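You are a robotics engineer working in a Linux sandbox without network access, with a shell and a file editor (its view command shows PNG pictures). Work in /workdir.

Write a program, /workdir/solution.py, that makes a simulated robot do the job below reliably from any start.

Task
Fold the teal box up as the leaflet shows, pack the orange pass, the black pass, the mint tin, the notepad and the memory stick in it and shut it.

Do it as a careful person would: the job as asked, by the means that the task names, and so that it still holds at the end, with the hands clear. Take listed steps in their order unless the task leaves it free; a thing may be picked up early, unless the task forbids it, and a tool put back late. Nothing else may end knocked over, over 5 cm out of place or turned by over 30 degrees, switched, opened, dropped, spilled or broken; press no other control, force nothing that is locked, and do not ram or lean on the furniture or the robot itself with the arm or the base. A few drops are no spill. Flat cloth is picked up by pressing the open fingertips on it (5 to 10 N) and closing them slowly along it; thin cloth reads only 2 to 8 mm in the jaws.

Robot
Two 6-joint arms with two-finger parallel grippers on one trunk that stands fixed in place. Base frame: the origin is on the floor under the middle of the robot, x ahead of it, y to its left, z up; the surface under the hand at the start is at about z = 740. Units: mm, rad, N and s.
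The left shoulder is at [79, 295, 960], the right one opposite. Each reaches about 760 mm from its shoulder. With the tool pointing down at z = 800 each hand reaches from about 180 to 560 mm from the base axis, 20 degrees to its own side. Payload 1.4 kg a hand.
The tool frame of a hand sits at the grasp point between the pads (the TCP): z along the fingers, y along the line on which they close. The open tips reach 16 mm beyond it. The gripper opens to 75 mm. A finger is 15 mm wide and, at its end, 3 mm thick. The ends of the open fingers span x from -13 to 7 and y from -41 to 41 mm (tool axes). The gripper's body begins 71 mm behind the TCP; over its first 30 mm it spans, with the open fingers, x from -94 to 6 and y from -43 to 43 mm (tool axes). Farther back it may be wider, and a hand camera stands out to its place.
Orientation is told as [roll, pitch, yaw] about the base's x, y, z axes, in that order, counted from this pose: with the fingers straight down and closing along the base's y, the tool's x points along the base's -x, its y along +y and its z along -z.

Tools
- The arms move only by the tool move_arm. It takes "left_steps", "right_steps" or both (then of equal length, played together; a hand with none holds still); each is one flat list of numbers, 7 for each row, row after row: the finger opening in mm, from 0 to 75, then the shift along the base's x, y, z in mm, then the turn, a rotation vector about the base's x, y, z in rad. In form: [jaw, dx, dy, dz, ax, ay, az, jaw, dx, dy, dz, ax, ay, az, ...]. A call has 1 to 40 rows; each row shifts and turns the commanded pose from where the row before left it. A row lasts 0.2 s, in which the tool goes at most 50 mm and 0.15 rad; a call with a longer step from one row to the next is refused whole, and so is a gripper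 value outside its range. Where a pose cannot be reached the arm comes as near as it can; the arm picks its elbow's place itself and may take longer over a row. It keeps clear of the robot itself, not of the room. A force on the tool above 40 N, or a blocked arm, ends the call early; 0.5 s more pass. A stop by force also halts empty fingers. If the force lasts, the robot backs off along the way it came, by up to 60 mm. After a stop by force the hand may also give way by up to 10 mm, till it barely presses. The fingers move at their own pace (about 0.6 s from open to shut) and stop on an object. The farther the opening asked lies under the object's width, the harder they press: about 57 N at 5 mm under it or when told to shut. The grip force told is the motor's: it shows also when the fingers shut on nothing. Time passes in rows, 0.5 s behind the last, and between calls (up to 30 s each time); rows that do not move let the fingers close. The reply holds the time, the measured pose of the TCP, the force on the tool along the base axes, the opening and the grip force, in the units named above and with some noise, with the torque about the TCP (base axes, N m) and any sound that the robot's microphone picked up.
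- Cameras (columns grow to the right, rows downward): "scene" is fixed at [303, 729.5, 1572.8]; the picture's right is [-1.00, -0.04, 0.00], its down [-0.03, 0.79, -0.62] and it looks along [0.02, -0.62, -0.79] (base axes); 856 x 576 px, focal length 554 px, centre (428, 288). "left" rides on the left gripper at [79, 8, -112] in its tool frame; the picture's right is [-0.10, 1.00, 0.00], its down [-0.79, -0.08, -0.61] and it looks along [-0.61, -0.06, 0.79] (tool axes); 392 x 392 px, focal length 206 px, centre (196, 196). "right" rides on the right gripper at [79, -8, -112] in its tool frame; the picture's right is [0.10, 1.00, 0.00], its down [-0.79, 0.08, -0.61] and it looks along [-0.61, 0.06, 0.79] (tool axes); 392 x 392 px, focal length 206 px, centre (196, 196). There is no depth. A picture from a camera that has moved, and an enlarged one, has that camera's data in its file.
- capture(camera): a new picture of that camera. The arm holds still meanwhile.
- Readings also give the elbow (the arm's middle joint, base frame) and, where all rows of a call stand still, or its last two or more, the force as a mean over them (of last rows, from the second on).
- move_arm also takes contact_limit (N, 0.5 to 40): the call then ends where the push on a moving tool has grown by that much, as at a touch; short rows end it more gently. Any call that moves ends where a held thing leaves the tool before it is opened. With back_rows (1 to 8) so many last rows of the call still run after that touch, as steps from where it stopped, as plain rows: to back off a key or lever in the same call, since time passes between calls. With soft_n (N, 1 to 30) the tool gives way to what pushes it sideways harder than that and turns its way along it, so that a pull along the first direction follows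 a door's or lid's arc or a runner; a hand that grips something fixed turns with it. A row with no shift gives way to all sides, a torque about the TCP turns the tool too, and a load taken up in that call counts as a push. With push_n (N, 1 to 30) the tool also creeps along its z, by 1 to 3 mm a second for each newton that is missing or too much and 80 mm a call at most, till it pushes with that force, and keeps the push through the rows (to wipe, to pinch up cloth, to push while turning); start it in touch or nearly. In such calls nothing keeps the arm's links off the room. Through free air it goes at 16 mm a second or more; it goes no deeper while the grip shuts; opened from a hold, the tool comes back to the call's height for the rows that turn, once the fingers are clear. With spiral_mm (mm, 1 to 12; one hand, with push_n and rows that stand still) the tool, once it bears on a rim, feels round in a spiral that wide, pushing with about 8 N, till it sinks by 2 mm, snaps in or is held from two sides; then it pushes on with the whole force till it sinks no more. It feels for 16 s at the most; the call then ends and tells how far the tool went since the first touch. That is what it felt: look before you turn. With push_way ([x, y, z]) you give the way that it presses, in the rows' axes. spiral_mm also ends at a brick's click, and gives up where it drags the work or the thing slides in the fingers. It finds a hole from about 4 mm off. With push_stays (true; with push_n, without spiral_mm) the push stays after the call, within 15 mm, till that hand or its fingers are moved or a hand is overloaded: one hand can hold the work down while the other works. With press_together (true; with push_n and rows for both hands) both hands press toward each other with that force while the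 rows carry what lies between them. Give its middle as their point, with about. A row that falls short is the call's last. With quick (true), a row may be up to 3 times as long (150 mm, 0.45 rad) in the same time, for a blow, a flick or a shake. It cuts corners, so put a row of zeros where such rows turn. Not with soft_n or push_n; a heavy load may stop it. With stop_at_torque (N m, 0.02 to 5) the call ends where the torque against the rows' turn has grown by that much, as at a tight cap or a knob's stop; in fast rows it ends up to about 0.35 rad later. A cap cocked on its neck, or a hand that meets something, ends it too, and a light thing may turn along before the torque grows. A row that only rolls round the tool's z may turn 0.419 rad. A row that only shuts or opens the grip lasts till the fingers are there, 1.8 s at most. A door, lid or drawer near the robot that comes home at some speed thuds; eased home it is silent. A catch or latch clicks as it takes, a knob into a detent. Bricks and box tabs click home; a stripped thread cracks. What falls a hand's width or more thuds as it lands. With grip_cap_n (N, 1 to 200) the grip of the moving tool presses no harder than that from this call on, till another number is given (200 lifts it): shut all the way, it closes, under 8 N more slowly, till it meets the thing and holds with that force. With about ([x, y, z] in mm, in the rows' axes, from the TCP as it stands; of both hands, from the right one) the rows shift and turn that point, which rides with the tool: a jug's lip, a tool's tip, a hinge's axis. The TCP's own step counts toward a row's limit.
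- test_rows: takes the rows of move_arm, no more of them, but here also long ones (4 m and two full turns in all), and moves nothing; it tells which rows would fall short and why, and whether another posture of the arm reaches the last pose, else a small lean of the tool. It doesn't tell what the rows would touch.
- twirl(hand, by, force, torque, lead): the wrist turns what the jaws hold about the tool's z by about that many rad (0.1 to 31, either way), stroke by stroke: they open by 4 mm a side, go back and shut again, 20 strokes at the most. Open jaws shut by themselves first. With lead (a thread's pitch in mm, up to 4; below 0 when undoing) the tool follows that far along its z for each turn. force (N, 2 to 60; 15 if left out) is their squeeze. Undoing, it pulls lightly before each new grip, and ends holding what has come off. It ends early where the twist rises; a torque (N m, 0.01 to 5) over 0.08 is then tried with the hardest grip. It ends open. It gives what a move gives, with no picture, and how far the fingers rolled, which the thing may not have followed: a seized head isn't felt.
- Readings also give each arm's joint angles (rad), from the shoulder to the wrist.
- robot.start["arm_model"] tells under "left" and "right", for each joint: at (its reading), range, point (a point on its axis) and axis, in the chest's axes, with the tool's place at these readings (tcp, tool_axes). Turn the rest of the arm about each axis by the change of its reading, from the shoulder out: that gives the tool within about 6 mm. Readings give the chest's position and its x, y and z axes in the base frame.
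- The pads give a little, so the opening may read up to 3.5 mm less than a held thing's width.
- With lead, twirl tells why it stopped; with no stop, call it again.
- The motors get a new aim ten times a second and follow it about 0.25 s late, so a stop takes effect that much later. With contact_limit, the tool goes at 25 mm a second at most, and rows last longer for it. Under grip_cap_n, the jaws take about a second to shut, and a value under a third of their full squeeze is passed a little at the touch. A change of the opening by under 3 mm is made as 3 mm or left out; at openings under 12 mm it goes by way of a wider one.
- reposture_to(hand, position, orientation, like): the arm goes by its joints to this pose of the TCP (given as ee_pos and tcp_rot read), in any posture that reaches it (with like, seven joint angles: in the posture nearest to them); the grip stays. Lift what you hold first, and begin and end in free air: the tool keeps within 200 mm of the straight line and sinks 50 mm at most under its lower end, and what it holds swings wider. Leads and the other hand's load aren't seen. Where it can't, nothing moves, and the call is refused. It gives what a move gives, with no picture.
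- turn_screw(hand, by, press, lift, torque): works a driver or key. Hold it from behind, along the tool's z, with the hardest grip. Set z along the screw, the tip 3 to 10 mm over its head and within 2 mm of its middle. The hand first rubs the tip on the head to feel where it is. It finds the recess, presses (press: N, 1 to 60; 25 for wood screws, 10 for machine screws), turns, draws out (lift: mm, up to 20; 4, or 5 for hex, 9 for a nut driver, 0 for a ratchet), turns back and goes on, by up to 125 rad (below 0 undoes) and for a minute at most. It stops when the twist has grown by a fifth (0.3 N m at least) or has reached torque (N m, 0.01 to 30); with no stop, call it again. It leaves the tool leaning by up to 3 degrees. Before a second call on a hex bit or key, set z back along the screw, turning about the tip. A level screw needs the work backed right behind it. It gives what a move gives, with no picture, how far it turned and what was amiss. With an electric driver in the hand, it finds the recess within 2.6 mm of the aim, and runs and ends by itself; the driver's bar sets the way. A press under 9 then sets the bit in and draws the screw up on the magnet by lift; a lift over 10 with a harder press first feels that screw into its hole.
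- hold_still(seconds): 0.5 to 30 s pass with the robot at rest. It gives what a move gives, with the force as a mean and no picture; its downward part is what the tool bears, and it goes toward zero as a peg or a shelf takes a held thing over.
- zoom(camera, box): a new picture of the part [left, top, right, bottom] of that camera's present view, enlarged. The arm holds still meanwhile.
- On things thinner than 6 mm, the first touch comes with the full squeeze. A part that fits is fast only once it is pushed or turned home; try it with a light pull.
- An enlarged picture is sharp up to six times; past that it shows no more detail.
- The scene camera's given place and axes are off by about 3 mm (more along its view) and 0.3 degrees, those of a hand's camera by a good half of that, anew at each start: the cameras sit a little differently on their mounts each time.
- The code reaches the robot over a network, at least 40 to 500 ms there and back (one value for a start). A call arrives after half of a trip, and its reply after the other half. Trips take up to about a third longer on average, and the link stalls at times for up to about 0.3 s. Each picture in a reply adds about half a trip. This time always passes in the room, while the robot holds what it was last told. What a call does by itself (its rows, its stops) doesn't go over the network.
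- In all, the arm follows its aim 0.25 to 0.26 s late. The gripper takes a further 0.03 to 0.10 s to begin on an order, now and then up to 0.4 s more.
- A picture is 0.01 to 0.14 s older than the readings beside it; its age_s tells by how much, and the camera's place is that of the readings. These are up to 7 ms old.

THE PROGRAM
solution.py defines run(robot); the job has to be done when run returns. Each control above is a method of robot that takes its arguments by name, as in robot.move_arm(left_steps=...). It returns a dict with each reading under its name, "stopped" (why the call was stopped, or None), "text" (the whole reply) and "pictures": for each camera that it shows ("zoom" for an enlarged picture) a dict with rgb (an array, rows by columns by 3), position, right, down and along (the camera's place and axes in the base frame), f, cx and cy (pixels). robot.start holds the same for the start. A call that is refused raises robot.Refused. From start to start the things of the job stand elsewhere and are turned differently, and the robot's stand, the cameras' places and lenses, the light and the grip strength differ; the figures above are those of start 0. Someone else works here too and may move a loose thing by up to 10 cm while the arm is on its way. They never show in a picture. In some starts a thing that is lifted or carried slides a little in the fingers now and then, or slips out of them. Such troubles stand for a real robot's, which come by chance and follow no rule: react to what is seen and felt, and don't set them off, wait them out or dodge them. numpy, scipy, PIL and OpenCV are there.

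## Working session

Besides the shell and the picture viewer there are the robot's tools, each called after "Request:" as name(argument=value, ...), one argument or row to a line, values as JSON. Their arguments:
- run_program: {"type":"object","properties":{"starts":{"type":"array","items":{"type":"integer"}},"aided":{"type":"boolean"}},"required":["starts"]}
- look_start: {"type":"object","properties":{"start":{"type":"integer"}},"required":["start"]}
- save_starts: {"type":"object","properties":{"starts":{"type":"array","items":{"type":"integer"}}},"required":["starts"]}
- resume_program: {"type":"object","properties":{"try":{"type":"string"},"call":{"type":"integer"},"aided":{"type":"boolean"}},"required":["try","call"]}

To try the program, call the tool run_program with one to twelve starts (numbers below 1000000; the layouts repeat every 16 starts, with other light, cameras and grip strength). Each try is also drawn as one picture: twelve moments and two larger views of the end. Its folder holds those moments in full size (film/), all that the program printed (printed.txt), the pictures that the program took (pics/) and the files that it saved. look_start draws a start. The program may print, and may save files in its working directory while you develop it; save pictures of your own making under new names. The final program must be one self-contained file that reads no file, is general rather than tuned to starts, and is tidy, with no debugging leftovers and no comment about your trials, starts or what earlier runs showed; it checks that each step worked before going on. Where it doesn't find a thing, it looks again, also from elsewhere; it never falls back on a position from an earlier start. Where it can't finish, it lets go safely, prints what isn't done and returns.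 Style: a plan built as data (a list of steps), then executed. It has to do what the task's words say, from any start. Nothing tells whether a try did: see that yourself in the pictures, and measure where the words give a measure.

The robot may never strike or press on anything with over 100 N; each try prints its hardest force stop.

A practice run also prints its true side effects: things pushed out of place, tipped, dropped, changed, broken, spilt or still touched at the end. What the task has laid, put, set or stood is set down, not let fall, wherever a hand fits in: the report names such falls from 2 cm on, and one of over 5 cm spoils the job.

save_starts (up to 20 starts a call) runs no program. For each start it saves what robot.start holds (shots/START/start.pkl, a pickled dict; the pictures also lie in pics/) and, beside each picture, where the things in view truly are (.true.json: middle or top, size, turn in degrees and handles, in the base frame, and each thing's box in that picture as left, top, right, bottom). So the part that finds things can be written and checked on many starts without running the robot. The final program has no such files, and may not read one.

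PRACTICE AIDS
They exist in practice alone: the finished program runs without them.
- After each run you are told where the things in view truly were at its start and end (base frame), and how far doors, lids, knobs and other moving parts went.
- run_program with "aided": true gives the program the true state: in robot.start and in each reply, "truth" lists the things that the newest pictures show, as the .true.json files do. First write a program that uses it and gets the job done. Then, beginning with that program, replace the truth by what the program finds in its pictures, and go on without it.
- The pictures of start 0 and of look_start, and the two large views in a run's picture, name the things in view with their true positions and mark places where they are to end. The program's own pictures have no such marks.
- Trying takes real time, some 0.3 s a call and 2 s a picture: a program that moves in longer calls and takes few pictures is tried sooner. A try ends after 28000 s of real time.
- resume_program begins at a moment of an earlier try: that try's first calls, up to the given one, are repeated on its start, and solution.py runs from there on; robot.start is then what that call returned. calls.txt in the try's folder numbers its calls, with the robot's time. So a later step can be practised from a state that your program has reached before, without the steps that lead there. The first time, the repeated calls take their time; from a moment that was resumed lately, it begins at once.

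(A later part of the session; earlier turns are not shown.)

```bash
cd /workdir/dev; sed -n 228,460p work.py
```

```text
        on_its_side = name in TIPPY and abs(held - SIZES[name][2]) < 2
        if abs(held - width) > 7 and not on_its_side:
            raise Trouble(f"the {name} isn't gripped as meant")
        return take, up if seen[2, 3] > TABLE else take.hover(36)


# ---------------------------------------------------------------- the steps

@dataclass
class Step:
    """Something to do to a part of the box, or to a thing. Ahead counts the later steps that the box's place should suit too."""
    name: str
    peak: float = 0
    enough: float = 0
    ahead: int = 0
    tries, slack = 6, 6

    @property
    def names(self):
        return FRONT[1:] if self.name == "wall top" else (self.name,)

    @property
    def result(self):
        return dict.fromkeys(self.names, (rest_after(self.peak) + 4) / len(self.names))

    @property
    def ranges(self):
        return {self.names: (0, rest_after(self.peak) + 16)}

    def lack(self, room):
        """By how much the step falls short of being done."""
        return self.enough - sum(room.box.angles[name] for name in self.names)

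    def check(self, job, expected):
        job.room.box = job.room.box.folded(expected)
        angles = job.room.box.angles
        job.eyes.see({names: limits for names, limits in self.ranges.items() if angles.get(names, 0) < limits[1] + 30})


class Fold(Step):
    """One hand lifts a short panel by its edge, stroke by stroke, and then bends it over."""
    tries, squeezes = 20, (12, 15, 9, 18)

    def ways(self, box, room):
        strokes, flat = [], box.folded(dict.fromkeys(self.names, 0))
        straight = [y for x, y in PANELS[self.names[-1]][3] if x == LENGTH[self.names[-1]]]
        for how in grid((-90, 90), (-20, -12, 0, 12, 20), (-26, -13, 0, 13, 26) if self.name == "wall top" else (-40, -20, 0, 20, 40)):
            fingers = Straddle(flat, self.name, *how)
            jaw = fingers.length + 14
            land = fingers.land(6, jaw)[-1]
            bend = fingers.rocking(14, jaw)[2:5:2] + [fingers.pry(14, jaw - 4)[-1], fingers.over(12, 120)]
            bend += [fingers.over(44, 125), fingers.over(44, self.peak)] * (self.peak > 120)
            if min(straight) + 10 < fingers.along < max(straight) - 10:
                strokes.append(Stroke(jaw, [PANELS[self.name][0], *self.names], abs(fingers.lean) / 40 + abs(fingers.along) / 1000, how,
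                                      come=[land.hover(80)], bend=[land] + bend))
        return Ways(strokes), None

    def do(self, job):
        (work,) = job.approach(self)
        fingers = Straddle(Box(work.move @ HOME, job.room.box.angles), self.name, *work.how)
        rest = (self.lift if fingers.angle < 52 else self.bend)(job.hands, job.hands.arm[work.hand], fingers)
        job.hands.follow(work.hand, [Point(job.hands.arm[work.hand].goal).hover(70)] + work.come)
        self.check(job, dict.fromkeys(self.names, max(rest, fingers.angle) / len(self.names)))

    def lift(self, hands, arm, fingers):
        back, flat = 14, fingers.angle < 8
        width = back + fingers.span
        *down, met = fingers.meet(back, width)
        hands.follow(arm.hand, down)
        shift = (NUDGE - hands.trace(arm.hand, met, 2)) * met.way
        arm.trim, fingers.box = np.zeros(6), Box(pose(shift) @ fingers.box.frame, fingers.box.angles)
        self.squeezes = self.squeezes[1:] + self.squeezes[:1]
        for less in (0, 3.2, 6.4):
            stand = fingers.point(back, -3.5 if flat else -1, width - less, press=24 if flat else 21, thrust=3)
            hands.follow(arm.hand, [stand] + [stand._replace(jaw=stand.jaw - 3.2)] * 2, grip_cap_n=self.squeezes[-1] if flat else 15)
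            say("  stand", np.linalg.norm(shift).round(1), round(width), arm.width, arm.squeeze, hands.lag(arm.hand).round(), hands.body.reply[arm.hand + "_contact_force"])
            if arm.squeeze > 4 or not flat:
                break
        widths = [round(width), arm.width]  # DEV
        for _ in range(0 if flat else 5):
            if back + 0.6 * fingers.length < arm.width < width + 1:
                width = arm.width - 2
                hands.follow(arm.hand, fingers.rocking(back, arm.width))
                widths.append(arm.width)  # DEV
        upright = arm.width <= back + 0.74 * fingers.length
        if upright:
            hands.follow(arm.hand, [fingers.point(back, -1, width, thrust=2, squeeze=5) for width in np.arange(arm.width, back + 3, -4)])
            widths.append(arm.width)  # DEV
        hands.follow(arm.hand, fingers.pry(back, arm.width, 24 if flat else 19))
        if arm.squeeze > 3:
            hands.body.wait(5)
        say("  lift", *widths, arm.width, "G", hands.body.reply[arm.hand + "_grip_force"])
        hands.follow(arm.hand, fingers.release(back, 27, arm.width, min(back + fingers.span + 13, 75)))
        return rest_after(112 if upright else fingers.angle + 35)

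    def bend(self, hands, arm, fingers):
        back = min(46, 66 - fingers.span)
        closing = [fingers.point(back, 0, width, squeeze=1) for width in np.arange(70, back + 2, -5)]
        over = [fingers.over(back, angle) for angle in np.arange(self.peak, 89, -6)]
        hands.follow(arm.hand, fingers.land(back, 75) + closing + over[::-1] + over[:1] * 2, grip_cap_n=18)
        hands.body.wait(9)
        say("  bend", arm.width, tangle(self.name), "G", hands.body.reply[arm.hand + "_grip_force"])
        hands.follow(arm.hand, over[1::2] + fingers.release(back, 0, back + 2, 75))
        self.peak = min(self.peak + 3, 172)
        return rest_after(self.peak)


class Push(Step):
    """One hand pushes an ear or a raised side far over and keeps it there a while; the other holds the box."""

    @property
    def ears(self):
        return [name for name, panel in PANELS.items() if panel[0] == self.name]

    @property
    def result(self):
        return super().result | (dict.fromkeys(self.ears, -30) or {PANELS[self.name][0]: 86})

    @property
    def ranges(self):
        bent_back = self.ears or [self.name.replace("front", "back")]
        return dict.fromkeys(bent_back, (-55, 15)) | {self.name: (-45 * ("ear" in self.name), 110)}

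    def ways(self, box, room):
        name, strokes = self.name, []
        if "ear" in name:
            box = box.folded({PANELS[name][0]: 85})
            holds = wall_holds(box, PANELS[name][0])
            options = [(tool(yaw, *lean), (40, np.sign(box.poses[name][2, 1]) * 4), lean[0] / 150, (yaw, *lean))
                       for yaw, lean in grid(range(0, 360, 45), [(0, 0)] + grid((18, 28), range(0, 360, 45)))]
        else:
            holds = floor_holds(box, box.folded({name: self.peak}))
            options = [(leaning(box.creases[name], yaw, -lean, tilt), (40, along), (abs(tilt) + abs(lean - 10)) / 150 + abs(abs(yaw) - 90) / 300, (yaw, lean, tilt, along))
                       for yaw, lean, tilt, along in grid((-120, -90, -60, 60, 90, 120), (-10, 0, 10, 20), (-18, 0, 18), (-45, 0, 45))]
        for r, spot, dislike, how in options:
            push = pushing(box, name, self.peak, r, spot)
            after = sprung(box, push[-1].box)
            back = [point.clear(FREE, 10) for point in pushing(after.folded({name: after.angles[name] - 10}), name, self.peak, r, spot, 3)[2::-1]]
            first, last = (point.clear(-14 * unit(point.way * (1, 1, 0))) for point in (push[0], back[-1]))
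            strokes.append(Stroke(0, [name], dislike, how, come=[first.hover(85), first], push=push, leave=back + [last, last.hover(85)]))
        return Ways(strokes), holds

    def do(self, job):
        work, hold = job.take_hold(self)
        job.hands.follow(work.hand, work.push[:-2])
        job.hands.trace(work.hand, work.push[-2])
        job.hands.trace(work.hand, work.push[-1], 1)
        job.body.wait(11)
        say("  push", self.peak, tangle(self.name), "trim", job.hands.arm[work.hand].trim[:3].round())
        job.let_go(work, hold)
        self.check(job, self.result)
        if self.lack(job.room) < 15:
            self.peak = min(self.peak + 4 + self.lack(job.room), 168)


class RaiseFront(Step):
    """One hand takes the inner wall and draws the front wall up by it."""
    ranges = {"front wall": (0, 90), FRONT[1:]: (10, 120)}

    def ways(self, box, room):
        crease, strokes = box.creases[self.name], []
        front, slope = box.angles[self.name], sum(box.angles[name] for name in FRONT)
        for how in grid((-90, 90), (-18, 0, 18), (-25, 0, 25), (105, 115, 125)):
            yaw, tilt, along, last = how

            def point(front, slope, pull, jaw):
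                state = box.folded({self.name: front} | dict.fromkeys(FRONT[1:], (slope - front) / 2))
                grip = at(put(state.poses["inner wall"], (34, along, 0)), leaning(crease, yaw, slope - 90, tilt))
                return Point(grip, state.poses[self.name][:3, :3] @ (pull / 2, 0, pull), 6, state, state.poses[self.name][:3, 2], jaw)
            first, end = point(front, slope, 0, 26), point(self.result[self.name], 90, 0, 26)
            lift = [point(angle, np.interp(angle, (0, self.peak), (90, last)), 4, 1) for angle in np.linspace(front, self.peak, 6)[1:]]
            above = first.clear(-45 * first.pose[:3, 2])
            strokes.append(Stroke(26, FRONT, abs(tilt) / 100 + (125 - last) / 150, how, come=[above.hover(), above], reach=[first],
                                  lift=lift, leave=[end._replace(jaw=1)] + [end] * 4 + [end.hover(115)]))
        return Ways(strokes), floor_holds(box, lift[-1].box, 20)

    def do(self, job):
        work, hold = job.take_hold(self)
        job.hands.follow(work.hand, work.reach + [work.reach[0]._replace(jaw=1)] * 5 + work.lift[:-1], grip_cap_n=20)
        job.hands.trace(work.hand, work.lift[-1], 2)
        say("  front", *map(tangle, FRONT), job.hands.arm[work.hand].width)
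        job.let_go(work, hold)
        self.check(job, self.result)


class RollIn(Step):
    """One finger rolls the inner wall over the ears while the other backs the front wall; the palm presses the tabs home."""
    result, names, tries = LATCHED, FRONT, 9
    ranges = {"front wall": (20, 95), FRONT[1:]: (30, 170)}

    def ways(self, box, room):
        crease, strokes = box.creases[self.name], []
        outward, done = crease[:3, 0], box.folded(self.result)
        front, least = box.angles[self.name], box.angles["wall top"] + box.angles["inner wall"]
        # the front wall's angle, the bend of its top, the spot on the inner wall, the tool's lean, the other finger's gap and its push
        steps = [(front, least, 22, 36, 45, 0), ((front + 66) / 2, (least + 96) / 2, 24, 36, 45, 0), (66, 96, 26, 36, 42, 0),
                 (68, 96, 27, 36, 30, 0), (70, 96, 28, 36, 20, 0), (72, 95, 28, 36, 10, 0), (76, 92, 28, 36, 0, 4), (90, 80, 28, 36, 0, 6),
                 (90, 100, 28, 26, 0, 3), (89, 118, 28, 15, 1, 0), (90, 135, 33, 8, 2, 0), (90, 148, 40, -2, 1, 0), (90, 153, 46, -11, 0, 0)]
        for yaw in (-90, 90):
            side, roll = np.sign(leaning(crease, yaw, 0, 0)[:, 0] @ crease[:3, 1]), []
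            for angle, bend, spot, lean, slack, backing in steps if least < 150 else [(90, least, 40, 0, 25, 0), steps[-1]]:
                bend = max(bend, least if least > 150 else min(least, 184 - angle))
                state = box.folded({self.name: angle, "wall top": bend / 2, "inner wall": bend / 2})
                r, normal = leaning(crease, yaw, -lean, 0), state.poses["inner wall"][:3, 2]
                tip = put(state.poses["inner wall"], (spot, side * 45, -CARD / 2))
                across = r[:, 1] * np.sign(r[:, 1] @ outward)
                wall = state.poses[self.name]
                to_rim = put(wall, (LENGTH[self.name], 0, -CARD / 2)) - tip
                width = min(max(to_rim @ across, to_rim @ wall[:3, 2] / min(across @ wall[:3, 2], -0.3)) + slack, 75)
                heel = vec(-np.clip(20 * r[2, 0], -6, 6), -np.sign(r[:, 1] @ outward) * (width / 2 + 3 * np.clip((110 - bend) / 40, 0, 1)), 16)
                push = np.clip((bend - least) / 10, 0, 5) * (normal if slack > 5 else normal * UP) - backing * outward
                roll.append(Point(at(tip, r, heel), push, 5, state, normal, width))
            # the fingertips' place and height, their swing outward and along the wall, the pace, the jaws
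            astride = [Point(at(put(crease, (out, side * 45, height)), leaning(crease, yaw, swing, side * tilt)), FREE, pace, done, FREE, jaw, PALM)
                       for out, height, swing, tilt, pace, jaw in ((0, 12, 11, 0, 3, 6.5), (-3.4, 10, 0, 0, 1, 6.5), (-3.4, 14, 0, 0, 6, 13),
                       (-3.4, 18, 0, 10, 6, 13), (-3.4, 23, 0, 21, 6, 13), (-3.4, 18, 0, 21, 6, None), (-3.4, 24, 0, 21, 6, 24))]
            first = roll[0].clear(-15 * roll[0].way * (1, 1, 0))
            strokes.append(Stroke(75, (*FRONT, "left front ear", "right front ear", "palm"), 0, (yaw,), come=[first.hover(125), first], roll=roll,
                                  pinch=astride[:2], tilt=astride[2:5], seat=astride[5:6], leave=astride[6:] * 3 + [astride[6].hover(95)]))
        return Ways(strokes), floor_holds(box, done)

    def do(self, job):
        work, hold = job.take_hold(self)
        hands, hand, arm = job.hands, work.hand, job.hands.arm[work.hand]
        hands.follow(hand, work.roll, grip_cap_n=20)
        say("  roll", arm.width, *map(tangle, FRONT), hands.lag(hand).round())
        for again in (False, True, True) if np.hypot(*hands.lag(hand)[:2]) < 11 else ():
            if 14 <= arm.width < 30 or not again:
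                hands.follow(hand, [work.pinch[0]._replace(jaw=arm.width + 12)] * 4 * again + work.pinch[:1] * 4, grip_cap_n=36)
                say("  swung", arm.width, *map(tangle, FRONT), hands.lag(hand).round())
                hands.follow(hand, work.pinch[1:] * 3)
                say("  pinch", arm.width, *map(tangle, FRONT), hands.lag(hand).round())
        if arm.width < 14 and hands.lag(hand)[2] > -27:
```

```bash
cd /workdir/runs/123_start292; ls; cat printed.txt; wc -l calls.txt; sed -n 545,760p calls.txt | cut -c1-110 | awk 'NR%1==0' | head -220; ls pics | grep png | tail -150 | tr '\n' ' '
```

```text
calls.txt
film
film.png
pics
printed.txt
solution.py
Not done: Fold right lid wing, Fold left lid wing, RaiseBack back wall, StandBack back wall, Pack orange pass, Pack black pass, Pack mint tin, Pack notepad, Pack memory stick, Pack orange pass, Pack black pass, Pack mint tin, Pack notepad, Pack memory stick, Shut lid, PressHome lid, Shut lid; the right lid wing doesn't stay as it should.
1185 calls.txt
545 1010.2 s move_arm
546 1012.5 s move_arm
547 1012.5 s capture
548 1012.6 s zoom
549 1013.7 s move_arm
550 1021.1 s move_arm
551 1030.7 s hold_still
552 1035.1 s move_arm
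553 1036.9 s move_arm
554 1036.9 s capture
555 1037.0 s zoom
556 1041.6 s move_arm
557 1041.7 s capture
558 1044.1 s move_arm
559 1044.2 s capture
560 1047.0 s move_arm
561 1050.6 s move_arm
562 1056.2 s move_arm
563 1057.6 s move_arm
564 1059.6 s move_arm
565 1061.1 s move_arm
566 1063.8 s move_arm
567 1063.9 s capture
568 1067.7 s move_arm
569 1071.2 s move_arm
570 1074.0 s move_arm
571 1076.0 s move_arm
572 1078.0 s move_arm
573 1079.8 s move_arm
574 1081.7 s move_arm
575 1084.3 s move_arm
576 1084.4 s capture
577 1084.5 s capture
578 1084.6 s zoom
579 1087.2 s move_arm
580 1089.0 s move_arm
581 1091.8 s move_arm
582 1093.0 s move_arm
583 1094.3 s move_arm
584 1095.0 s move_arm
585 1095.8 s move_arm
586 1096.5 s move_arm
587 1098.9 s move_arm
588 1099.0 s capture
589 1099.1 s capture
590 1099.2 s zoom
591 1102.6 s move_arm
592 1106.4 s move_arm
593 1106.5 s capture
594 1106.6 s zoom
595 1109.3 s move_arm
596 1110.7 s move_arm
597 1111.4 s move_arm
598 1112.2 s move_arm
599 1114.3 s move_arm
600 1117.4 s move_arm
601 1119.8 s move_arm
602 1121.6 s move_arm
603 1121.6 s capture
604 1121.7 s zoom
605 1123.0 s move_arm
606 1125.6 s move_arm
607 1127.0 s move_arm
608 1127.7 s move_arm
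609 1128.5 s move_arm
610 1130.6 s move_arm
611 1133.2 s move_arm
612 1135.6 s move_arm
613 1137.4 s move_arm
614 1137.4 s capture
615 1137.5 s zoom
616 1138.6 s move_arm
617 1141.2 s move_arm
618 1142.8 s move_arm
619 1143.6 s move_arm
620 1144.3 s move_arm
621 1146.3 s move_arm
622 1150.2 s move_arm
623 1153.6 s move_arm
624 1155.8 s move_arm
625 1158.6 s move_arm
626 1161.6 s move_arm
627 1163.4 s move_arm
628 1163.4 s capture
629 1163.5 s zoom
630 1164.6 s move_arm
631 1167.3 s move_arm
632 1168.7 s move_arm
633 1169.5 s move_arm
634 1170.2 s move_arm
635 1172.2 s move_arm
636 1175.6 s move_arm
637 1177.2 s move_arm
638 1179.7 s move_arm
639 1182.7 s move_arm
640 1184.5 s move_arm
641 1184.5 s capture
642 1184.6 s zoom
643 1185.7 s move_arm
644 1193.2 s move_arm
645 1194.6 s move_arm
646 1195.5 s move_arm
647 1197.1 s move_arm
648 1197.8 s move_arm
649 1198.6 s reposture_to
650 1199.3 s reposture_to
651 1199.4 s capture
652 1199.5 s zoom
653 1203.5 s move_arm
654 1207.3 s move_arm
655 1210.2 s move_arm
656 1211.5 s move_arm
657 1213.0 s move_arm
658 1213.8 s move_arm
659 1214.5 s move_arm
660 1215.3 s move_arm
661 1217.9 s move_arm
662 1217.9 s capture
663 1218.0 s capture
664 1218.1 s zoom
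665 1220.0 s move_arm
666 1220.0 s capture
667 1224.7 s move_arm
668 1226.6 s move_arm
669 1226.7 s capture
670 1231.5 s move_arm
671 1235.7 s move_arm
672 1235.7 s capture
673 1240.9 s move_arm
674 1244.9 s move_arm
675 1244.9 s capture
676 1251.0 s move_arm
677 1251.0 s capture
678 1251.1 s zoom
679 1255.0 s move_arm
680 1255.1 s capture
681 1259.2 s move_arm
682 1264.2 s move_arm
683 1264.2 s capture
684 1269.7 s move_arm
685 1273.3 s move_arm
686 1273.4 s capture
687 1277.5 s move_arm
688 1281.8 s move_arm
689 1281.9 s capture
690 1294.1 s move_arm
691 1294.8 s move_arm
692 1296.2 s move_arm
693 1296.9 s move_arm
694 1297.7 s reposture_to
695 1298.4 s reposture_to
696 1298.5 s capture
697 1298.6 s zoom
698 1302.0 s move_arm
699 1302.1 s capture
700 1304.4 s move_arm
701 1304.4 s capture
702 1307.0 s move_arm
703 1311.9 s move_arm
704 1312.0 s capture
705 1315.5 s move_arm
706 1320.8 s move_arm
707 1320.8 s capture
708 1332.4 s move_arm
709 1333.2 s move_arm
710 1334.5 s move_arm
711 1335.3 s move_arm
712 1336.0 s reposture_to
713 1336.8 s reposture_to
714 1336.8 s capture
715 1336.9 s zoom
716 1342.4 s move_arm
717 1345.8 s move_arm
718 1345.8 s capture
719 1349.5 s move_arm
720 1353.9 s move_arm
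721 1354.0 s capture
722 1357.9 s move_arm
723 1362.3 s move_arm
724 1362.3 s capture
725 1366.0 s move_arm
726 1371.5 s move_arm
727 1371.5 s capture
728 1379.4 s move_arm
729 1380.1 s move_arm
730 1381.5 s move_arm
731 1382.3 s move_arm
732 1383.0 s reposture_to
733 1383.8 s reposture_to
734 1383.8 s capture
735 1383.9 s zoom
736 1389.7 s move_arm
737 1392.9 s move_arm
738 1392.9 s capture
739 1393.0 s zoom
740 1400.4 s move_arm
741 1410.0 s hold_still
742 1414.4 s move_arm
743 1416.1 s move_arm
744 1416.2 s capture
745 1416.3 s zoom
746 1417.5 s move_arm
747 1417.5 s capture
748 1421.0 s move_arm
749 1426.2 s move_arm
750 1426.2 s capture
751 1431.8 s move_arm
752 1434.9 s move_arm
753 1435.0 s capture
754 1435.1 s zoom
755 1443.2 s move_arm
756 1452.7 s hold_still
757 1457.1 s move_arm
758 1458.7 s move_arm
759 1458.8 s capture
760 1458.8 s zoom
501_zoom.png 502_right.png 503_zoom.png 504_right.png 505_zoom.png 506_right.png 507_zoom.png 510_left.png 511_right.png 512_zoom.png 520_left.png 521_right.png 522_zoom.png 525_left.png 526_right.png 528_zoom.png 557_left.png 558_right.png 559_zoom.png 562_left.png 563_zoom.png 573_left.png 574_zoom.png 585_left.png 586_zoom.png 601_left.png 602_zoom.png 608_left.png 609_zoom.png 611_left.png 613_left.png 622_left.png 631_left.png 632_right.png 633_zoom.png 643_left.png 644_right.png 645_zoom.png 648_left.png 649_zoom.png 659_left.png 660_zoom.png 670_left.png 671_zoom.png 684_left.png 685_zoom.png 698_left.png 699_zoom.png 708_left.png 709_zoom.png 719_left.png 720_right.png 721_zoom.png 723_right.png 726_left.png 730_right.png 733_left.png 735_left.png 736_zoom.png 738_left.png 741_right.png 744_left.png 747_right.png 754_right.png 755_zoom.png 758_left.png 760_right.png 763_left.png 766_right.png 773_right.png 774_zoom.png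 777_left.png 780_right.png 783_left.png 787_right.png 794_right.png 795_zoom.png 798_left.png 799_zoom.png 804_left.png 805_zoom.png 807_left.png 810_right.png 813_left.png 814_zoom.png 820_left.png 821_zoom.png 823_left.png 826_right.png 829_left.png 830_zoom.png 835_left.png 836_zoom.png 838_left.png 841_right.png 844_left.png 845_zoom.png 851_left.png 852_zoom.png 854_left.png 856_scene.png 857_left.png 858_right.png 860_left.png 863_right.png 865_left.png 867_right.png 869_left.png 871_right.png 873_left.png 875_right.png 877_left.png 880_right.png 882_left.png 884_left.png 886_left.png 888_left.png 891_scene.png 892_left.png 893_right.png 895_left.png 898_right.png 900_left.png 902_right.png 904_left.png 906_right.png 908_left.png 910_right.png 912_left.png 915_right.png 917_left.png 919_right.png 926_left.png 927_right.png 928_zoom.png 930_left.png 933_left.png 934_zoom.png 943_left.png 944_zoom.png 955_left.png 956_zoom.png 966_left.png 967_zoom.png 977_left.png 978_zoom.png 988_left.png 989_zoom.png 997_left.png 998_zoom.png 
```

```bash
cd /workdir/dev; cat sheet.py; python3 sheet.py 123_start292 600 738 6 300
```

```text
import sys,glob,cv2,numpy as np,os
run,a,b=sys.argv[1],int(sys.argv[2]),int(sys.argv[3]); cols=int(sys.argv[4]) if len(sys.argv)>4 else 4; S=int(sys.argv[5]) if len(sys.argv)>5 else 392
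fs=[f for f in sorted(glob.glob(f'/workdir/runs/{run}/pics/*.png'),key=lambda f:int(os.path.basename(f).split('_')[0])) if a<=int(os.path.basename(f).split('_')[0])<=b]
ims=[]
for f in fs:
    im=cv2.imread(f); s=S/max(im.shape[:2]); im=cv2.resize(im,None,fx=s,fy=s,interpolation=cv2.INTER_AREA); c=np.zeros((S,S,3),np.uint8); c[:im.shape[0],:im.shape[1]]=im[:S,:S]
    cv2.putText(c,os.path.basename(f)[:-4],(3,14),0,.5,(0,255,255),1); ims.append(c)
while len(ims)%cols: ims.append(ims[0]*0)
cv2.imwrite('/tmp/a.png',np.vstack([np.hstack(ims[k:k+cols]) for k in range(0,len(ims),cols)]))
```

View /tmp/a.png

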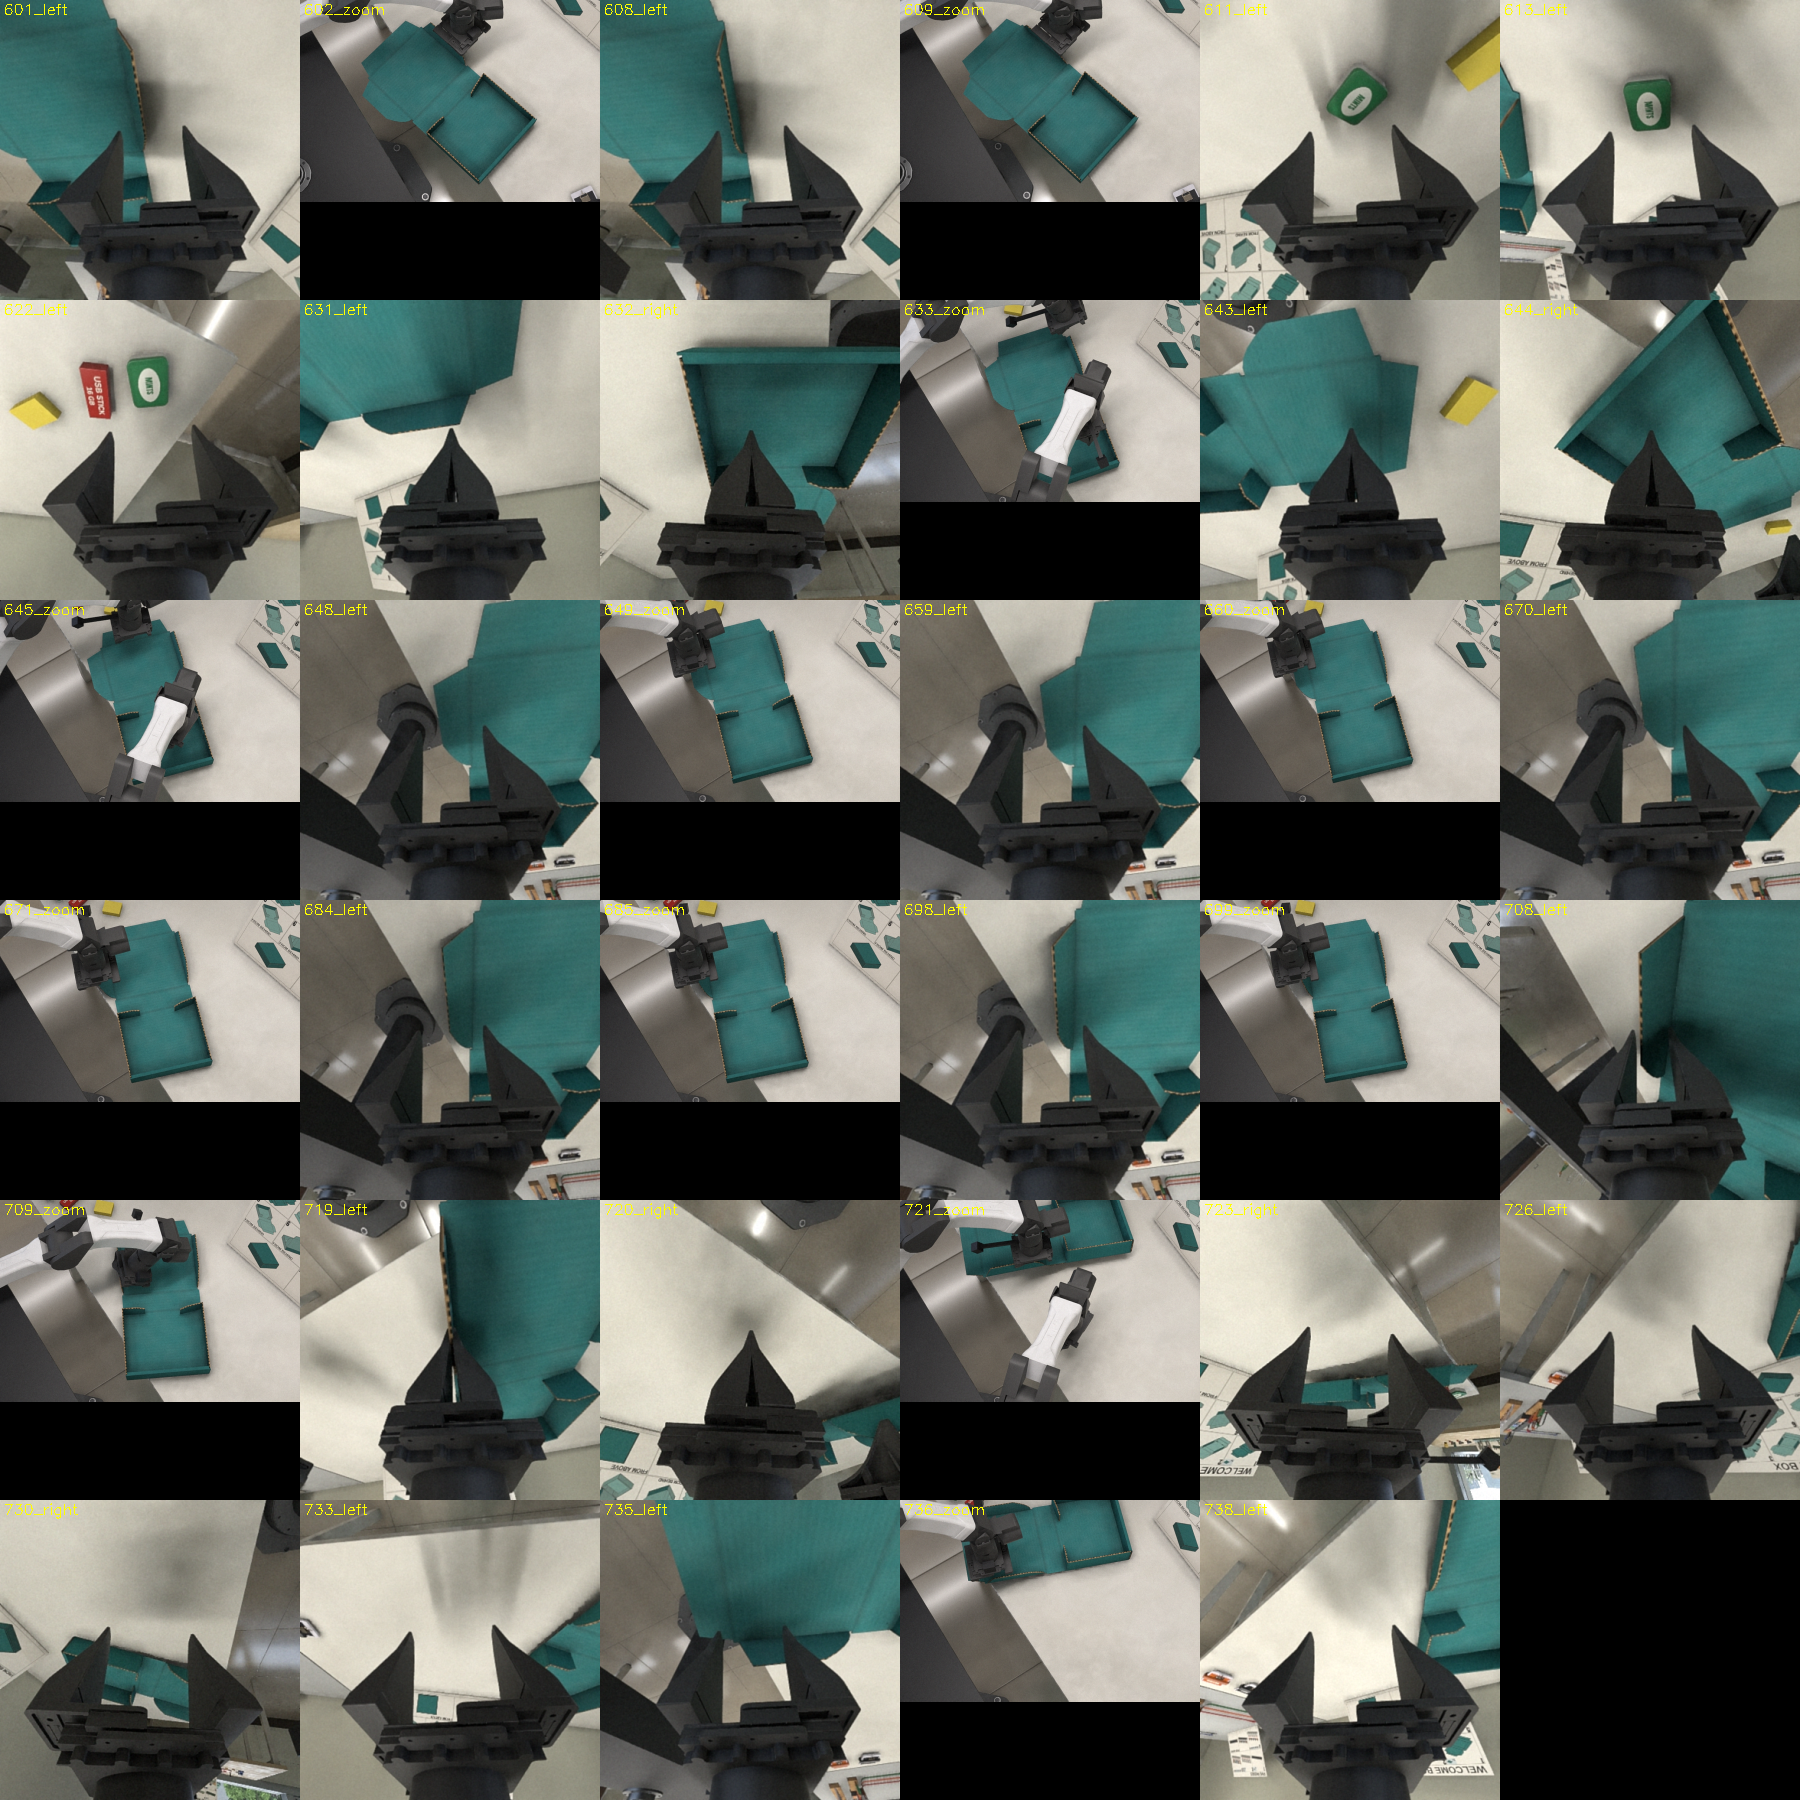

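```bash
cd /workdir/dev; cat moves.py
```

```text
# ---------------------------------------------------------------- choosing and making moves

OTHER = dict(zip(HANDS, HANDS[::-1]))
# back, aside and up, and how far the shoulder lifts the whole arm (rad)
DETOURS = [(0, 0, 0, 0), (0, 0, 50, 0), (40, 0, 100, 0), (0, 90, 40, 0), (40, 90, 110, 0), (60, 0, 170, 0), (50, 180, 90, 0),
           (80, 120, 190, 0), (0, 0, 20, 0.3), (0, 0, 30, 0.4)]


class Trouble(Exception):
    """A step can't go on as planned."""


class Stroke:
    """One way for a hand to do something, as named lists of points. How tells it from the others of its kind."""

    def __init__(self, jaw, touched, dislike, how, **parts):
        self.jaw, self.touched, self.dislike, self.how, self.parts = jaw, touched, dislike, how, parts
        self.points = sum(parts.values(), [])

    def placed(self, hand, move):
        """The stroke as one hand makes it, moved from where it was planned."""
        stroke = copy.copy(self)
        vars(stroke).update({part: [point.placed(move) for point in points] for part, points in self.parts.items()}, hand=hand, move=move)
        return stroke


class Ways:
    """The strokes of one kind for which the box leaves room."""

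    def __init__(self, strokes, hands=HANDS):
        points = [point for stroke in strokes for point in stroke.points]
        poses, pushes = np.array([point.pose for point in points]), np.array([point.push for point in points])
        jaws = np.array([point.jaw or stroke.jaw for stroke in strokes for point in stroke.points])
        room, kinds = np.zeros(len(points)), {}
        for k, kind in enumerate((point.box, tuple(stroke.touched)) for stroke in strokes for point in stroke.points):
            kinds.setdefault(kind, []).append(k)
        for kind, numbers in kinds.items():
            for some in np.array_split(numbers, len(numbers) // 100 + 1):
                room[some] = box_room(hand_balls(poses[some], jaws[some]), *kind)
        room = room.reshape(len(strokes), -1).min(1)
        dislikes = np.array([stroke.dislike for stroke in strokes]) - 0.6 * np.minimum(room, 1)
        self.hands, self.touched = hands, list(strokes[0].touched)
        self.strokes = list(itertools.compress(strokes, room > 0))
        self.poses, self.pushes, self.jaws = (a.reshape(len(strokes), -1, *a.shape[1:])[room > 0] for a in (poses, pushes, jaws))
        self.dislikes = (dislikes - dislikes.min())[room > 0]

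    def shun(self, failed):
        """Dislikes strokes for each time that they have failed."""
        self.dislikes += [0.4 * failed.count(stroke.how) for stroke in self.strokes]
        return self


def resting_place(arm, eye):
    """The pose aside from the work at which an arm hides least of the table from an eye."""
    def hidden(place):
        misses = np.linalg.norm(np.cross((balls(arm, place, 75)[0] - eye)[:, None], rays), axis=-1)
        return round((misses < RADII[:, None]).any(0).mean(), 1)

    rays = unit(vec(*grid(range(200, 650, 30), range(-350, 351, 30), [TABLE])) - eye)
    aside = pose((260, 470 * arm.side, 990), tool(0))
    return min((turn(vec(60, 300 * arm.side, 0), UP, swing * arm.side) @ aside for swing in (0, 0.35, 0.7)), key=hidden)


class Hands:
    """Picks among ways to do a thing the one with the most room, and takes the hands there."""

    def __init__(self, body, room):
        self.body, self.room, self.arm = body, room, body.arm
        self.park = {hand: resting_place(arm, body.robot.start["pictures"]["scene"]["position"]) for hand, arm in self.arm.items()}

    def borne(self, poses, pushes):
        """The room between fingers that press down and the table's edge."""
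        return np.where(pushes[..., 2] < -7, poses[..., 0, :3] @ TIP + poses[..., 0, 3] - self.room.edge, np.inf) / 15

    def hope(self, ways, move):
        """About what the best score may be at the most."""
        some = slice(None, None, len(ways.strokes) // 150 + 1)
        poses = move @ ways.poses[some, 1::max(ways.poses.shape[1] // 5, 1)]
        room = np.min([off_stand(hand_balls(poses, 0)).min((1, 2)) / 25, self.borne(move @ ways.poses[some], ways.pushes[some]).min(1)], 0, initial=1)
        reach = np.max([posture(self.arm[hand], poses)[1].min(1) / 0.3 for hand in ways.hands], 0)
        return (np.minimum(room, reach) - ways.dislikes[some]).max(initial=-1)

    def rate(self, hand, ways, move, ignored):
        """The strokes that leave a hand room, the best first: their numbers, that room, their true and their ordered balls."""
        arm, poses = self.arm[hand], move @ ways.poses
        k = np.flatnonzero(posture(arm, poses)[1].min(1) > 0)
        poses, pushes = poses[k], ways.pushes[k] @ move[:3, :3].T
        centres, inside = balls(arm, poses, ways.jaws[k])
        told, told_inside = ordered(arm, poses, pushes, ways.jaws[k])
        room = np.min([self.room.score(centres, inside, ways.touched + ignored), told_inside / 0.1,
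                       off_stand(told).min(-1) / 12, self.borne(poses, pushes)], (0, 2), initial=1)
        order = [i for i in np.argsort(ways.dislikes[k] - room, kind="stable") if room[i] > 0]
        return k[order], room[order], centres[order], told[order]

    def best(self, works, holds, move, ignored=()):
        """The score of the best stroke, or pair of strokes for the two hands, and the strokes."""
        best = (-1.0, [])
        for hand in works.hands:
            rated = list(zip(*self.rate(hand, works, move, list(ignored))))[:24]
            if holds and rated:
                numbers, rooms, others, others_told = self.rate(OTHER[hand], holds, move, list(ignored))
            for k, room, centres, told in rated:
                if room - works.dislikes[k] <= best[0]:
                    break
                if not holds:
                    best = (room - works.dislikes[k], [(works.strokes[k], hand)])
                    continue
                if not len(numbers):
                    break
                dislikes = works.dislikes[k] + holds.dislikes[numbers]
                hopes = np.min([rooms, apart(told[1::2], others_told[:, -1], OUTERMOST).min(0) / 20 - 1], 0, initial=room) - dislikes
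                for j in np.argsort(-hopes, kind="stable")[:12]:
                    if hopes[j] <= best[0]:
                        break
                    between_them = min(apart(centres, others[j, -1]).min() / 40, apart(told, others_told[j, -1]).min() / 20 - 1,
                                       apart(told[0], others_told[j, 0]).min() / 15 - 1)
                    score = min(hopes[j], between_them - dislikes[j])
                    if between_them > 0 and score > best[0]:
                        best = (score, [(works.strokes[k], hand), (holds.strokes[numbers[j]], OTHER[hand])])
        return best[0], [stroke.placed(hand, move) for stroke, hand in best[1]]

    def route(self, hand, start, goal, jaw, other, load=None, ignored=()):
        """The score of the best way from one pose to another, past the other hand's balls, and the way. A load is points of the tool."""
        arm, room = self.arm[hand], self.room
        ends = posture(arm, np.array([start, goal]))[0]
        count = int(max(np.abs(ends[1] - ends[0]).max() / 0.12, np.linalg.norm(gap(start, goal)[:3]) / 30)) + 1
        t = np.linspace(0, 1, count + 1)
        arch = np.minimum(1.3 * np.sin(np.pi * t), 1)[:, None]
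        best = (-np.inf, None)
        for k, (back, aside, up, lift) in enumerate(DETOURS):
            share = np.sin(np.pi / 2 * t) ** 2 if lift else t
            path = pose(arm.errors[6:9]) @ arm.chain.forward(ends[0] + share[:, None] * (ends[1] - ends[0]) - arch * (0, lift, 0, 0, 0, 0))[0]
            path[0], path[-1] = start, goal
            path[:, :3, 3] += arch * vec(-back, aside * arm.side, up)
            centres, inside = balls(arm, path, jaw)
            away = np.clip(np.minimum(*(np.linalg.norm(centres[:, 0] - end[0], axis=1) for end in centres[[0, -1]])) / 12, 1, 6)
            over_box = np.minimum(box_room(centres, room.box) / away, 1)
            if load is not None:
                over_box = np.minimum(over_box, [(room.box.distances(put(step, load)).min() - 9) / 20 for step in path])
            scores = np.min([room.score(centres, inside, ignored), over_box, apart(centres, other)[:, 0] / 25 - 0.8], 0)
            best = max(best, (0.7 * scores.min() + 0.3 * over_box.min() * (scores.min() > 0) - 0.03 * k, list(path[1:])), key=score_of)
            if all(along.min() > min(along[0], along[-1]) - 0.1 for along in (scores, over_box)):
                break
        return best

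    def arrive(self, goals, jaws=None):
        """Takes the hands to these poses, one after the other, by way of their resting places where that is safer."""
        jaws = {hand: arm.jaw for hand, arm in self.arm.items()} | (jaws or {})
        direct = [(hand, goal) for hand, goal in goals.items()
                  if distance(self.arm[hand].goal, goal) > 2 or jaws[hand] != self.arm[hand].jaw]
        plans = [direct, direct[::-1]] + [[(hand, self.park[hand])] + order for order in (direct, direct[::-1]) for hand, _ in direct]
        best = (-np.inf, None)
        for plan in plans:
            where, legs = {hand: arm.goal for hand, arm in self.arm.items()}, []
            for hand, goal in plan:
                other = OTHER[hand]
                blocking = balls(self.arm[other], where[other], max(jaws[other], self.arm[other].jaw))[0]
                legs.append((*self.route(hand, where[hand], goal, max(jaws[hand], self.arm[hand].jaw), blocking), hand))
                where[hand] = goal
            best = max(best, (min((leg[0] for leg in legs), default=1) - 0.05 * len(legs), legs), key=score_of)
            if best[0] > 0.5:
                break
        if best[0] < 0.2: say("route", round(best[0], 2))  # DEV
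        for _, path, hand in best[1]:
            self.relax(hand, [Point(step, pace=48, jaw=jaws[hand]) for step in path], grip_cap_n=200)

    def only(self, goals=None, jaws=None):
        """Takes some hands to these poses, and the others to their resting places."""
        self.arrive(self.park | (goals or {}), jaws)

    def together(self, paths, **options):
        stopped = self.body.move(paths, **options)
        if stopped:
            raise Trouble(f"an arm was stopped ({stopped})")

    def follow(self, hand, points, **options):
        self.together({hand: points}, **options)

    def relax(self, hand, points, **options):
        self.arm[hand].trim = np.zeros(6)
        self.follow(hand, points, **options)

    def lag(self, hand):
        arm = self.arm[hand]
        return put(arm.goal, TIP) - put(arm.now(), TIP)

    def trace(self, hand, point, within=np.inf):
        """Goes to a point, and makes up for what the fingertips fell short along its way."""
        for _ in range(5):
            self.follow(hand, [point])
            short = self.lag(hand) @ point.way
            if np.isfinite(within) and short < within:
                break
            self.arm[hand].trim[:3] += point.way * np.clip(0.8 * short, -5, 8)
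            if short < within:
                break
        return short

    def retreat(self):
        """Takes the pushes off, lets go and lifts both hands clear."""
        for hand, arm in sorted(self.arm.items(), key=lambda item: -item[1].push[2]):
            arm.trim = np.zeros(6)
            still = Point(arm.goal, jaw=min(arm.width + 12, 75) if arm.width > 1 else arm.jaw)
            self.body.move({hand: [still] * 4})
            self.body.move({hand: [still.hover(110)]})
        for hand in HANDS:
            self.body.anchor(hand)
```

```bash
cd /workdir/dev; cat arms.py; cd ../runs/123_start292/pics; for f in 698_left 708_left 719_left; do cat $f.json; echo; done
```

```text
# ---------------------------------------------------------------- arms

class Arm:
    """One arm: what it was told, what it reads, and how it truly stands for a reading."""

    MASSES = (1.2, 0.9, 0.45, 0.4, 0.6)
    STIFFNESS = vec(80, 80, 80, 15, 15, 15)
    FRICTION = np.radians([0.17, 0.42, 0.42, 0.27, 0.25, 0.28])
    SAG = np.radians([0, 0.07, 0.04, 0.43, 0.7, 0.05])
    PLAY_LOADED = np.radians([0, 0, 0, 0.12, 0.06, 0.06])
    PLAY_MOVED = np.radians([-0.12, -0.02, -0.02, -0.01, -0.05, -0.04])
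    # joint zeros, shift and lean of the shoulder, shift and turn of the camera, more sag in joints 2 to 4
    USUAL = np.r_[np.zeros(10), -0.017, np.zeros(10)]
    SPREAD = np.r_[0.012, 0.015, 0.015, 0.05, 0.035, 0.04, 14, 9, 2.5, 0.003, 0.006, 0.004,
                   1.2, 1.5, 2.0, 0.002, 0.002, 0.002, 0.0004, 0.001, 0.002]

    def __init__(self, hand, start):
        self.hand = hand
        self.side = 1 if hand == "left" else -1
        self.chain = Chain(start["arm_model"][hand])
        self.errors = self.USUAL.copy()
        self.q = self.chain.at
        self.way = np.zeros(6)
        self.note(start)
        self.told, self.jaw = self.read, 75.0
        self.push, self.contact, self.aim = FREE, TIP, None
        self.goal = self.now()
        self.trim = np.zeros(6)

    def note(self, reply):
        q = np.array(reply[self.hand + "_joint angles"])[Chain.USED]
        self.way = np.where(np.abs(q - self.q) > 0.006, np.sign(q - self.q), self.way)
        self.q, self.read = q, reading(reply, self.hand)
        self.width, self.squeeze = reply[self.hand + "_grip_width"], reply[self.hand + "_grip_force"]
        self.felt = vec(*reply[self.hand + "_contact_force"])

    def adrift(self):
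        """Whether the robot has dropped the commanded pose, as it may do unannounced when something slips in the jaws."""
        off = gap(self.told, self.read)[:3]
        unfelt = self.felt @ off < 0.08 * off @ off and (2 * self.felt + self.push) @ self.push >= 0
        return unfelt and np.linalg.norm(off) > (45 if self.push.any() else 18)

    def load(self, q):
        """The torque of the arm's own weight on each joint."""
        t, p, axes = self.chain.forward(q)
        centres = np.array([*(p[1:4] + p[2:5]) / 2, p[5], put(t, (-40, 0, -90))])
        weights = np.outer(self.MASSES, (0, 0, -0.0098))
        return np.r_[0, [axes[j] @ np.cross(centres[j - 1:] - p[j], weights[j - 1:]).sum(0) for j in range(1, 6)]]

    def effort(self, q, push):
        """The torque that each joint needs for a push of the fingertips."""
        t, p, axes = self.chain.forward(q)
        return dot(np.cross(axes, (t[..., :3, :3] @ self.contact + t[..., :3, 3])[..., None, :] - p), push[..., None, :]) / 1000

    def bent(self, q, load, way, errors):
        """The tool's true pose at these joint readings."""
        q = q + errors[:6] + (self.SAG + np.r_[0, errors[18:21], 0, 0]) * load
        q = q + self.PLAY_LOADED * np.tanh(load / 0.05) + self.PLAY_MOVED * way
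        foot = self.chain.points[0]
        return pose(foot + errors[6:9], rot(errors[9:12])) @ pose(-foot) @ self.chain.forward(q)[0]

    def stance(self):
        """All that is needed to tell the present true pose under any errors."""
        return self.q, self.load(self.q) - self.effort(self.q, self.push), self.way, inv(self.chain.forward(self.q)[0]) @ self.read

    def now(self):
        q, load, way, rest = self.stance()
        return self.bent(q, load, way, self.errors) @ rest

    def camera(self, stance, mount, errors):
        q, load, way, rest = stance
        return self.bent(q, load, way, errors) @ rest @ pose(errors[12:15], rot(errors[15:18])) @ mount

    def order(self, goal, push, aim):
        """The pose to command for a true pose and a push. An aim is the joint angles meant and the way they last went."""
        q, way = aim
        told = self.chain.forward(q)[0]
        for _ in range(3):
            told = moved(told, gap(self.bent(q, self.load(q) - self.effort(q, push), way, self.errors), goal))
            q, miss = self.chain.solve(told, q)
            if miss > 10:
                break
        way = np.clip(way + (q - aim[0]) / 0.002, -1, 1)
        if miss < 1:
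            told = self.chain.forward(q + self.effort(q, push) / self.STIFFNESS + self.FRICTION * way)[0]
        return told, (q, way)

    def state(self):
        return self.told, self.goal, self.push, self.jaw

    def plan(self, points):
        """The states after each row of a move through these points."""
        states = [self.state()]
        self.aim = self.aim or (self.q, self.way)
        for point in points:
            _, last, before, jaw = states[-1]
            self.contact = point.contact if point.push.any() else self.contact
            jaw = jaw if point.jaw is None else float(np.clip(point.jaw, 0, 75))
            steps = between(last, point.pose, point.pace, 0.14, np.linalg.norm(point.push - before) / min(point.pace / 2, 4))
            for k, goal in enumerate(steps):
                push = before + (point.push - before) * (k + 1) / len(steps)
                order, self.aim = self.order(moved(goal, self.trim), push, self.aim)
                states += [(step, goal, push, jaw) for step in between(states[-1][0], order, 48, 0.148)]
        return states[1:]


def between(a, b, mm, rad, least=1):
    """Evenly spaced poses after a, up to b."""
    d = gap(a, b)
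    n = int(max(1, np.ceil(least), np.ceil(np.linalg.norm(d[:3]) / mm), np.ceil(np.linalg.norm(d[3:]) / rad)))
    return [moved(a, d * (k + 1) / n) for k in range(n)]


class Point(NamedTuple):
    """A pose of a hand, its push there, its pace toward it (mm a row), the box then, the way that matters, the jaws,
    and the point of the tool that pushes."""
    pose: np.ndarray
    push: np.ndarray = FREE
    pace: float = 15.0
    box: object = None
    way: np.ndarray = FREE
    jaw: float = None
    contact: np.ndarray = TIP

    def placed(self, move):
        return self._replace(pose=move @ self.pose, push=move[:3, :3] @ self.push, way=move[:3, :3] @ self.way)

    def clear(self, shift, pace=15.0):
        return self._replace(pose=pose(shift) @ self.pose, push=FREE, pace=pace)

    def hover(self, height=72.0):
        return self.clear(UP * max(TABLE + height - put(self.pose, TIP)[2], 10), 25.0)

    def landing(self):
        return [self.clear(9 * UP), self.clear(FREE, 3), self]

    def lifting(self):
        return [self.clear(FREE, 8), self.clear(9 * UP)]


class Body:
    """Moves both arms through true poses and takes pictures."""

    def __init__(self, robot):
        self.robot = robot
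        self.arm = {hand: Arm(hand, robot.start) for hand in HANDS}
        self.reply = robot.start
        self.heard = ""
        self.scene = np.eye(4)

    def move(self, paths, **options):
        """Takes each hand through its list of points. Returns why it was stopped, or None."""
        plans = {hand: self.arm[hand].plan(path) for hand, path in paths.items()}
        doubts = 1
        while any(plans.values()):
            count = min(max(map(len, plans.values())), 40)
            chunks = {hand: ([self.arm[hand].state()] + plan)[:count + 1] for hand, plan in plans.items()}
            chunks = {hand: (chunk + chunk[-1:] * count)[:count + 1] for hand, chunk in chunks.items()}
            before = {hand: [arm.state()] * (count + 1) for hand, arm in self.arm.items()}
            self.take(self.robot.move_arm(**options, **{
                hand + "_steps": [round(float(x), 5) for a, b in zip(chunk, chunk[1:]) for x in (b[3], *gap(a[0], b[0]))]
                for hand, chunk in chunks.items()}))
            stopped, text = self.reply["stopped"], self.reply["text"]
            row = re.search(r"row (\d+)", stopped or "")
            row = int(row[1]) if row else count
            for hand, chunk in (before | chunks).items():
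                short = re.search(hand + r" hand out of reach.*?row (\d+)", text)
                arm = self.arm[hand]
                arm.told, arm.goal, arm.push, arm.jaw = chunk[min(int(short[1]) - 1 if short else row, row, count)]
            adrift = doubts and not stopped and "out of reach" not in text and any(arm.adrift() for arm in self.arm.values())
            if adrift or "left the tool" in (stopped or ""):
                say("ADRIFT" if adrift else "LEFT", row, count)
                doubts = 0
                for hand, arm in self.arm.items():
                    wanted = arm.state()
                    self.anchor(hand)
                    plans[hand] = [(step, *wanted[1:]) for step in between(arm.told, wanted[0], 10, 0.1)] + plans.get(hand, [])[row:]
            elif stopped or "out of reach" in text:
                say("STOP", stopped, [l[:5]+l[l.find("can:")+4:] for l in text.split("\n") if "out of reach" in l])
                for arm in self.arm.values() if stopped else ():
                    arm.told, arm.goal, arm.trim, arm.push, arm.aim = arm.read, arm.now(), np.zeros(6), FREE, None
                return stopped or "out of reach"
            else:
                plans = {hand: plan[count:] for hand, plan in plans.items()}
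        return None

    def take(self, reply):
        self.reply = reply
        self.heard += " ".join(line for line in reply["text"].split("\n") if "sound" in line or "heard" in line)
        for arm in self.arm.values():
            arm.note(reply)

    def wait(self, seconds):
        self.take(self.robot.hold_still(seconds=seconds))

    def anchor(self, hand):
        """Makes sure of the commanded pose, by giving it outright."""
        arm = self.arm[hand]
        told = arm.read
        with contextlib.suppress(self.robot.Refused):
            self.take(self.robot.reposture_to(hand=hand, position=told[:3, 3].tolist(), like=self.reply[hand + "_joint angles"],
                                              orientation=Rotation.from_matrix(told[:3, :3] @ DOWN).as_euler("xyz").tolist()))
        arm.told, arm.goal, arm.push, arm.aim = told, arm.now(), FREE, None

    def look(self, camera, box=None):
        """A picture with its camera's true pose."""
        reply = self.robot.capture(camera=camera) if box is None else self.robot.zoom(camera=camera, box=box)
        view = View(reply["pictures"][camera if box is None else "zoom"])
        if camera == "scene":
            view.pose = self.scene @ view.pose
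        else:
            arm = self.arm[camera]
            view.stance, view.mount = arm.stance(), inv(arm.read) @ view.pose
            view.pose = arm.camera(view.stance, view.mount, arm.errors)
        return view


def tool(yaw, lean=0.0, toward=0.0):
    """The tool turned by yaw from straight down, its fingers then swung by lean toward a compass direction (degrees)."""
    yaw, lean, toward = np.radians([yaw, lean, toward])
    return rot(lean * vec(np.sin(toward), -np.cos(toward), 0)) @ rot((0, 0, yaw)) @ DOWN


def at(point, r, tip=(0, 0, 16)):
    """The tool's pose that puts a point of the tool at a point of the room."""
    return pose(np.asarray(point, float) - r @ np.asarray(tip, float), r)
{"position": [417.7, 317.9, 945.9], "right": [0.8859, -0.4623, 0.0388], "down": [-0.3856, -0.6871, 0.6158], "along": [-0.258, -0.5605, -0.7869], "f": 205.7, "cx": 196.0, "cy": 196.0, "age_s": 0.045}
{"position": [530.1, 269.1, 873.3], "right": [0.7814, -0.4114, -0.4692], "down": [-0.1012, -0.8255, 0.5553], "along": [-0.6158, -0.3864, -0.6866], "f": 205.7, "cx": 196.0, "cy": 196.0, "age_s": 0.039}
{"position": [343.9, 241.3, 949.3], "right": [0.452, 0.892, 0.0124], "down": [0.6857, -0.3562, 0.6347], "along": [0.5706, -0.2784, -0.7727], "f": 205.7, "cx": 196.0, "cy": 196.0, "age_s": 0.046}
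```

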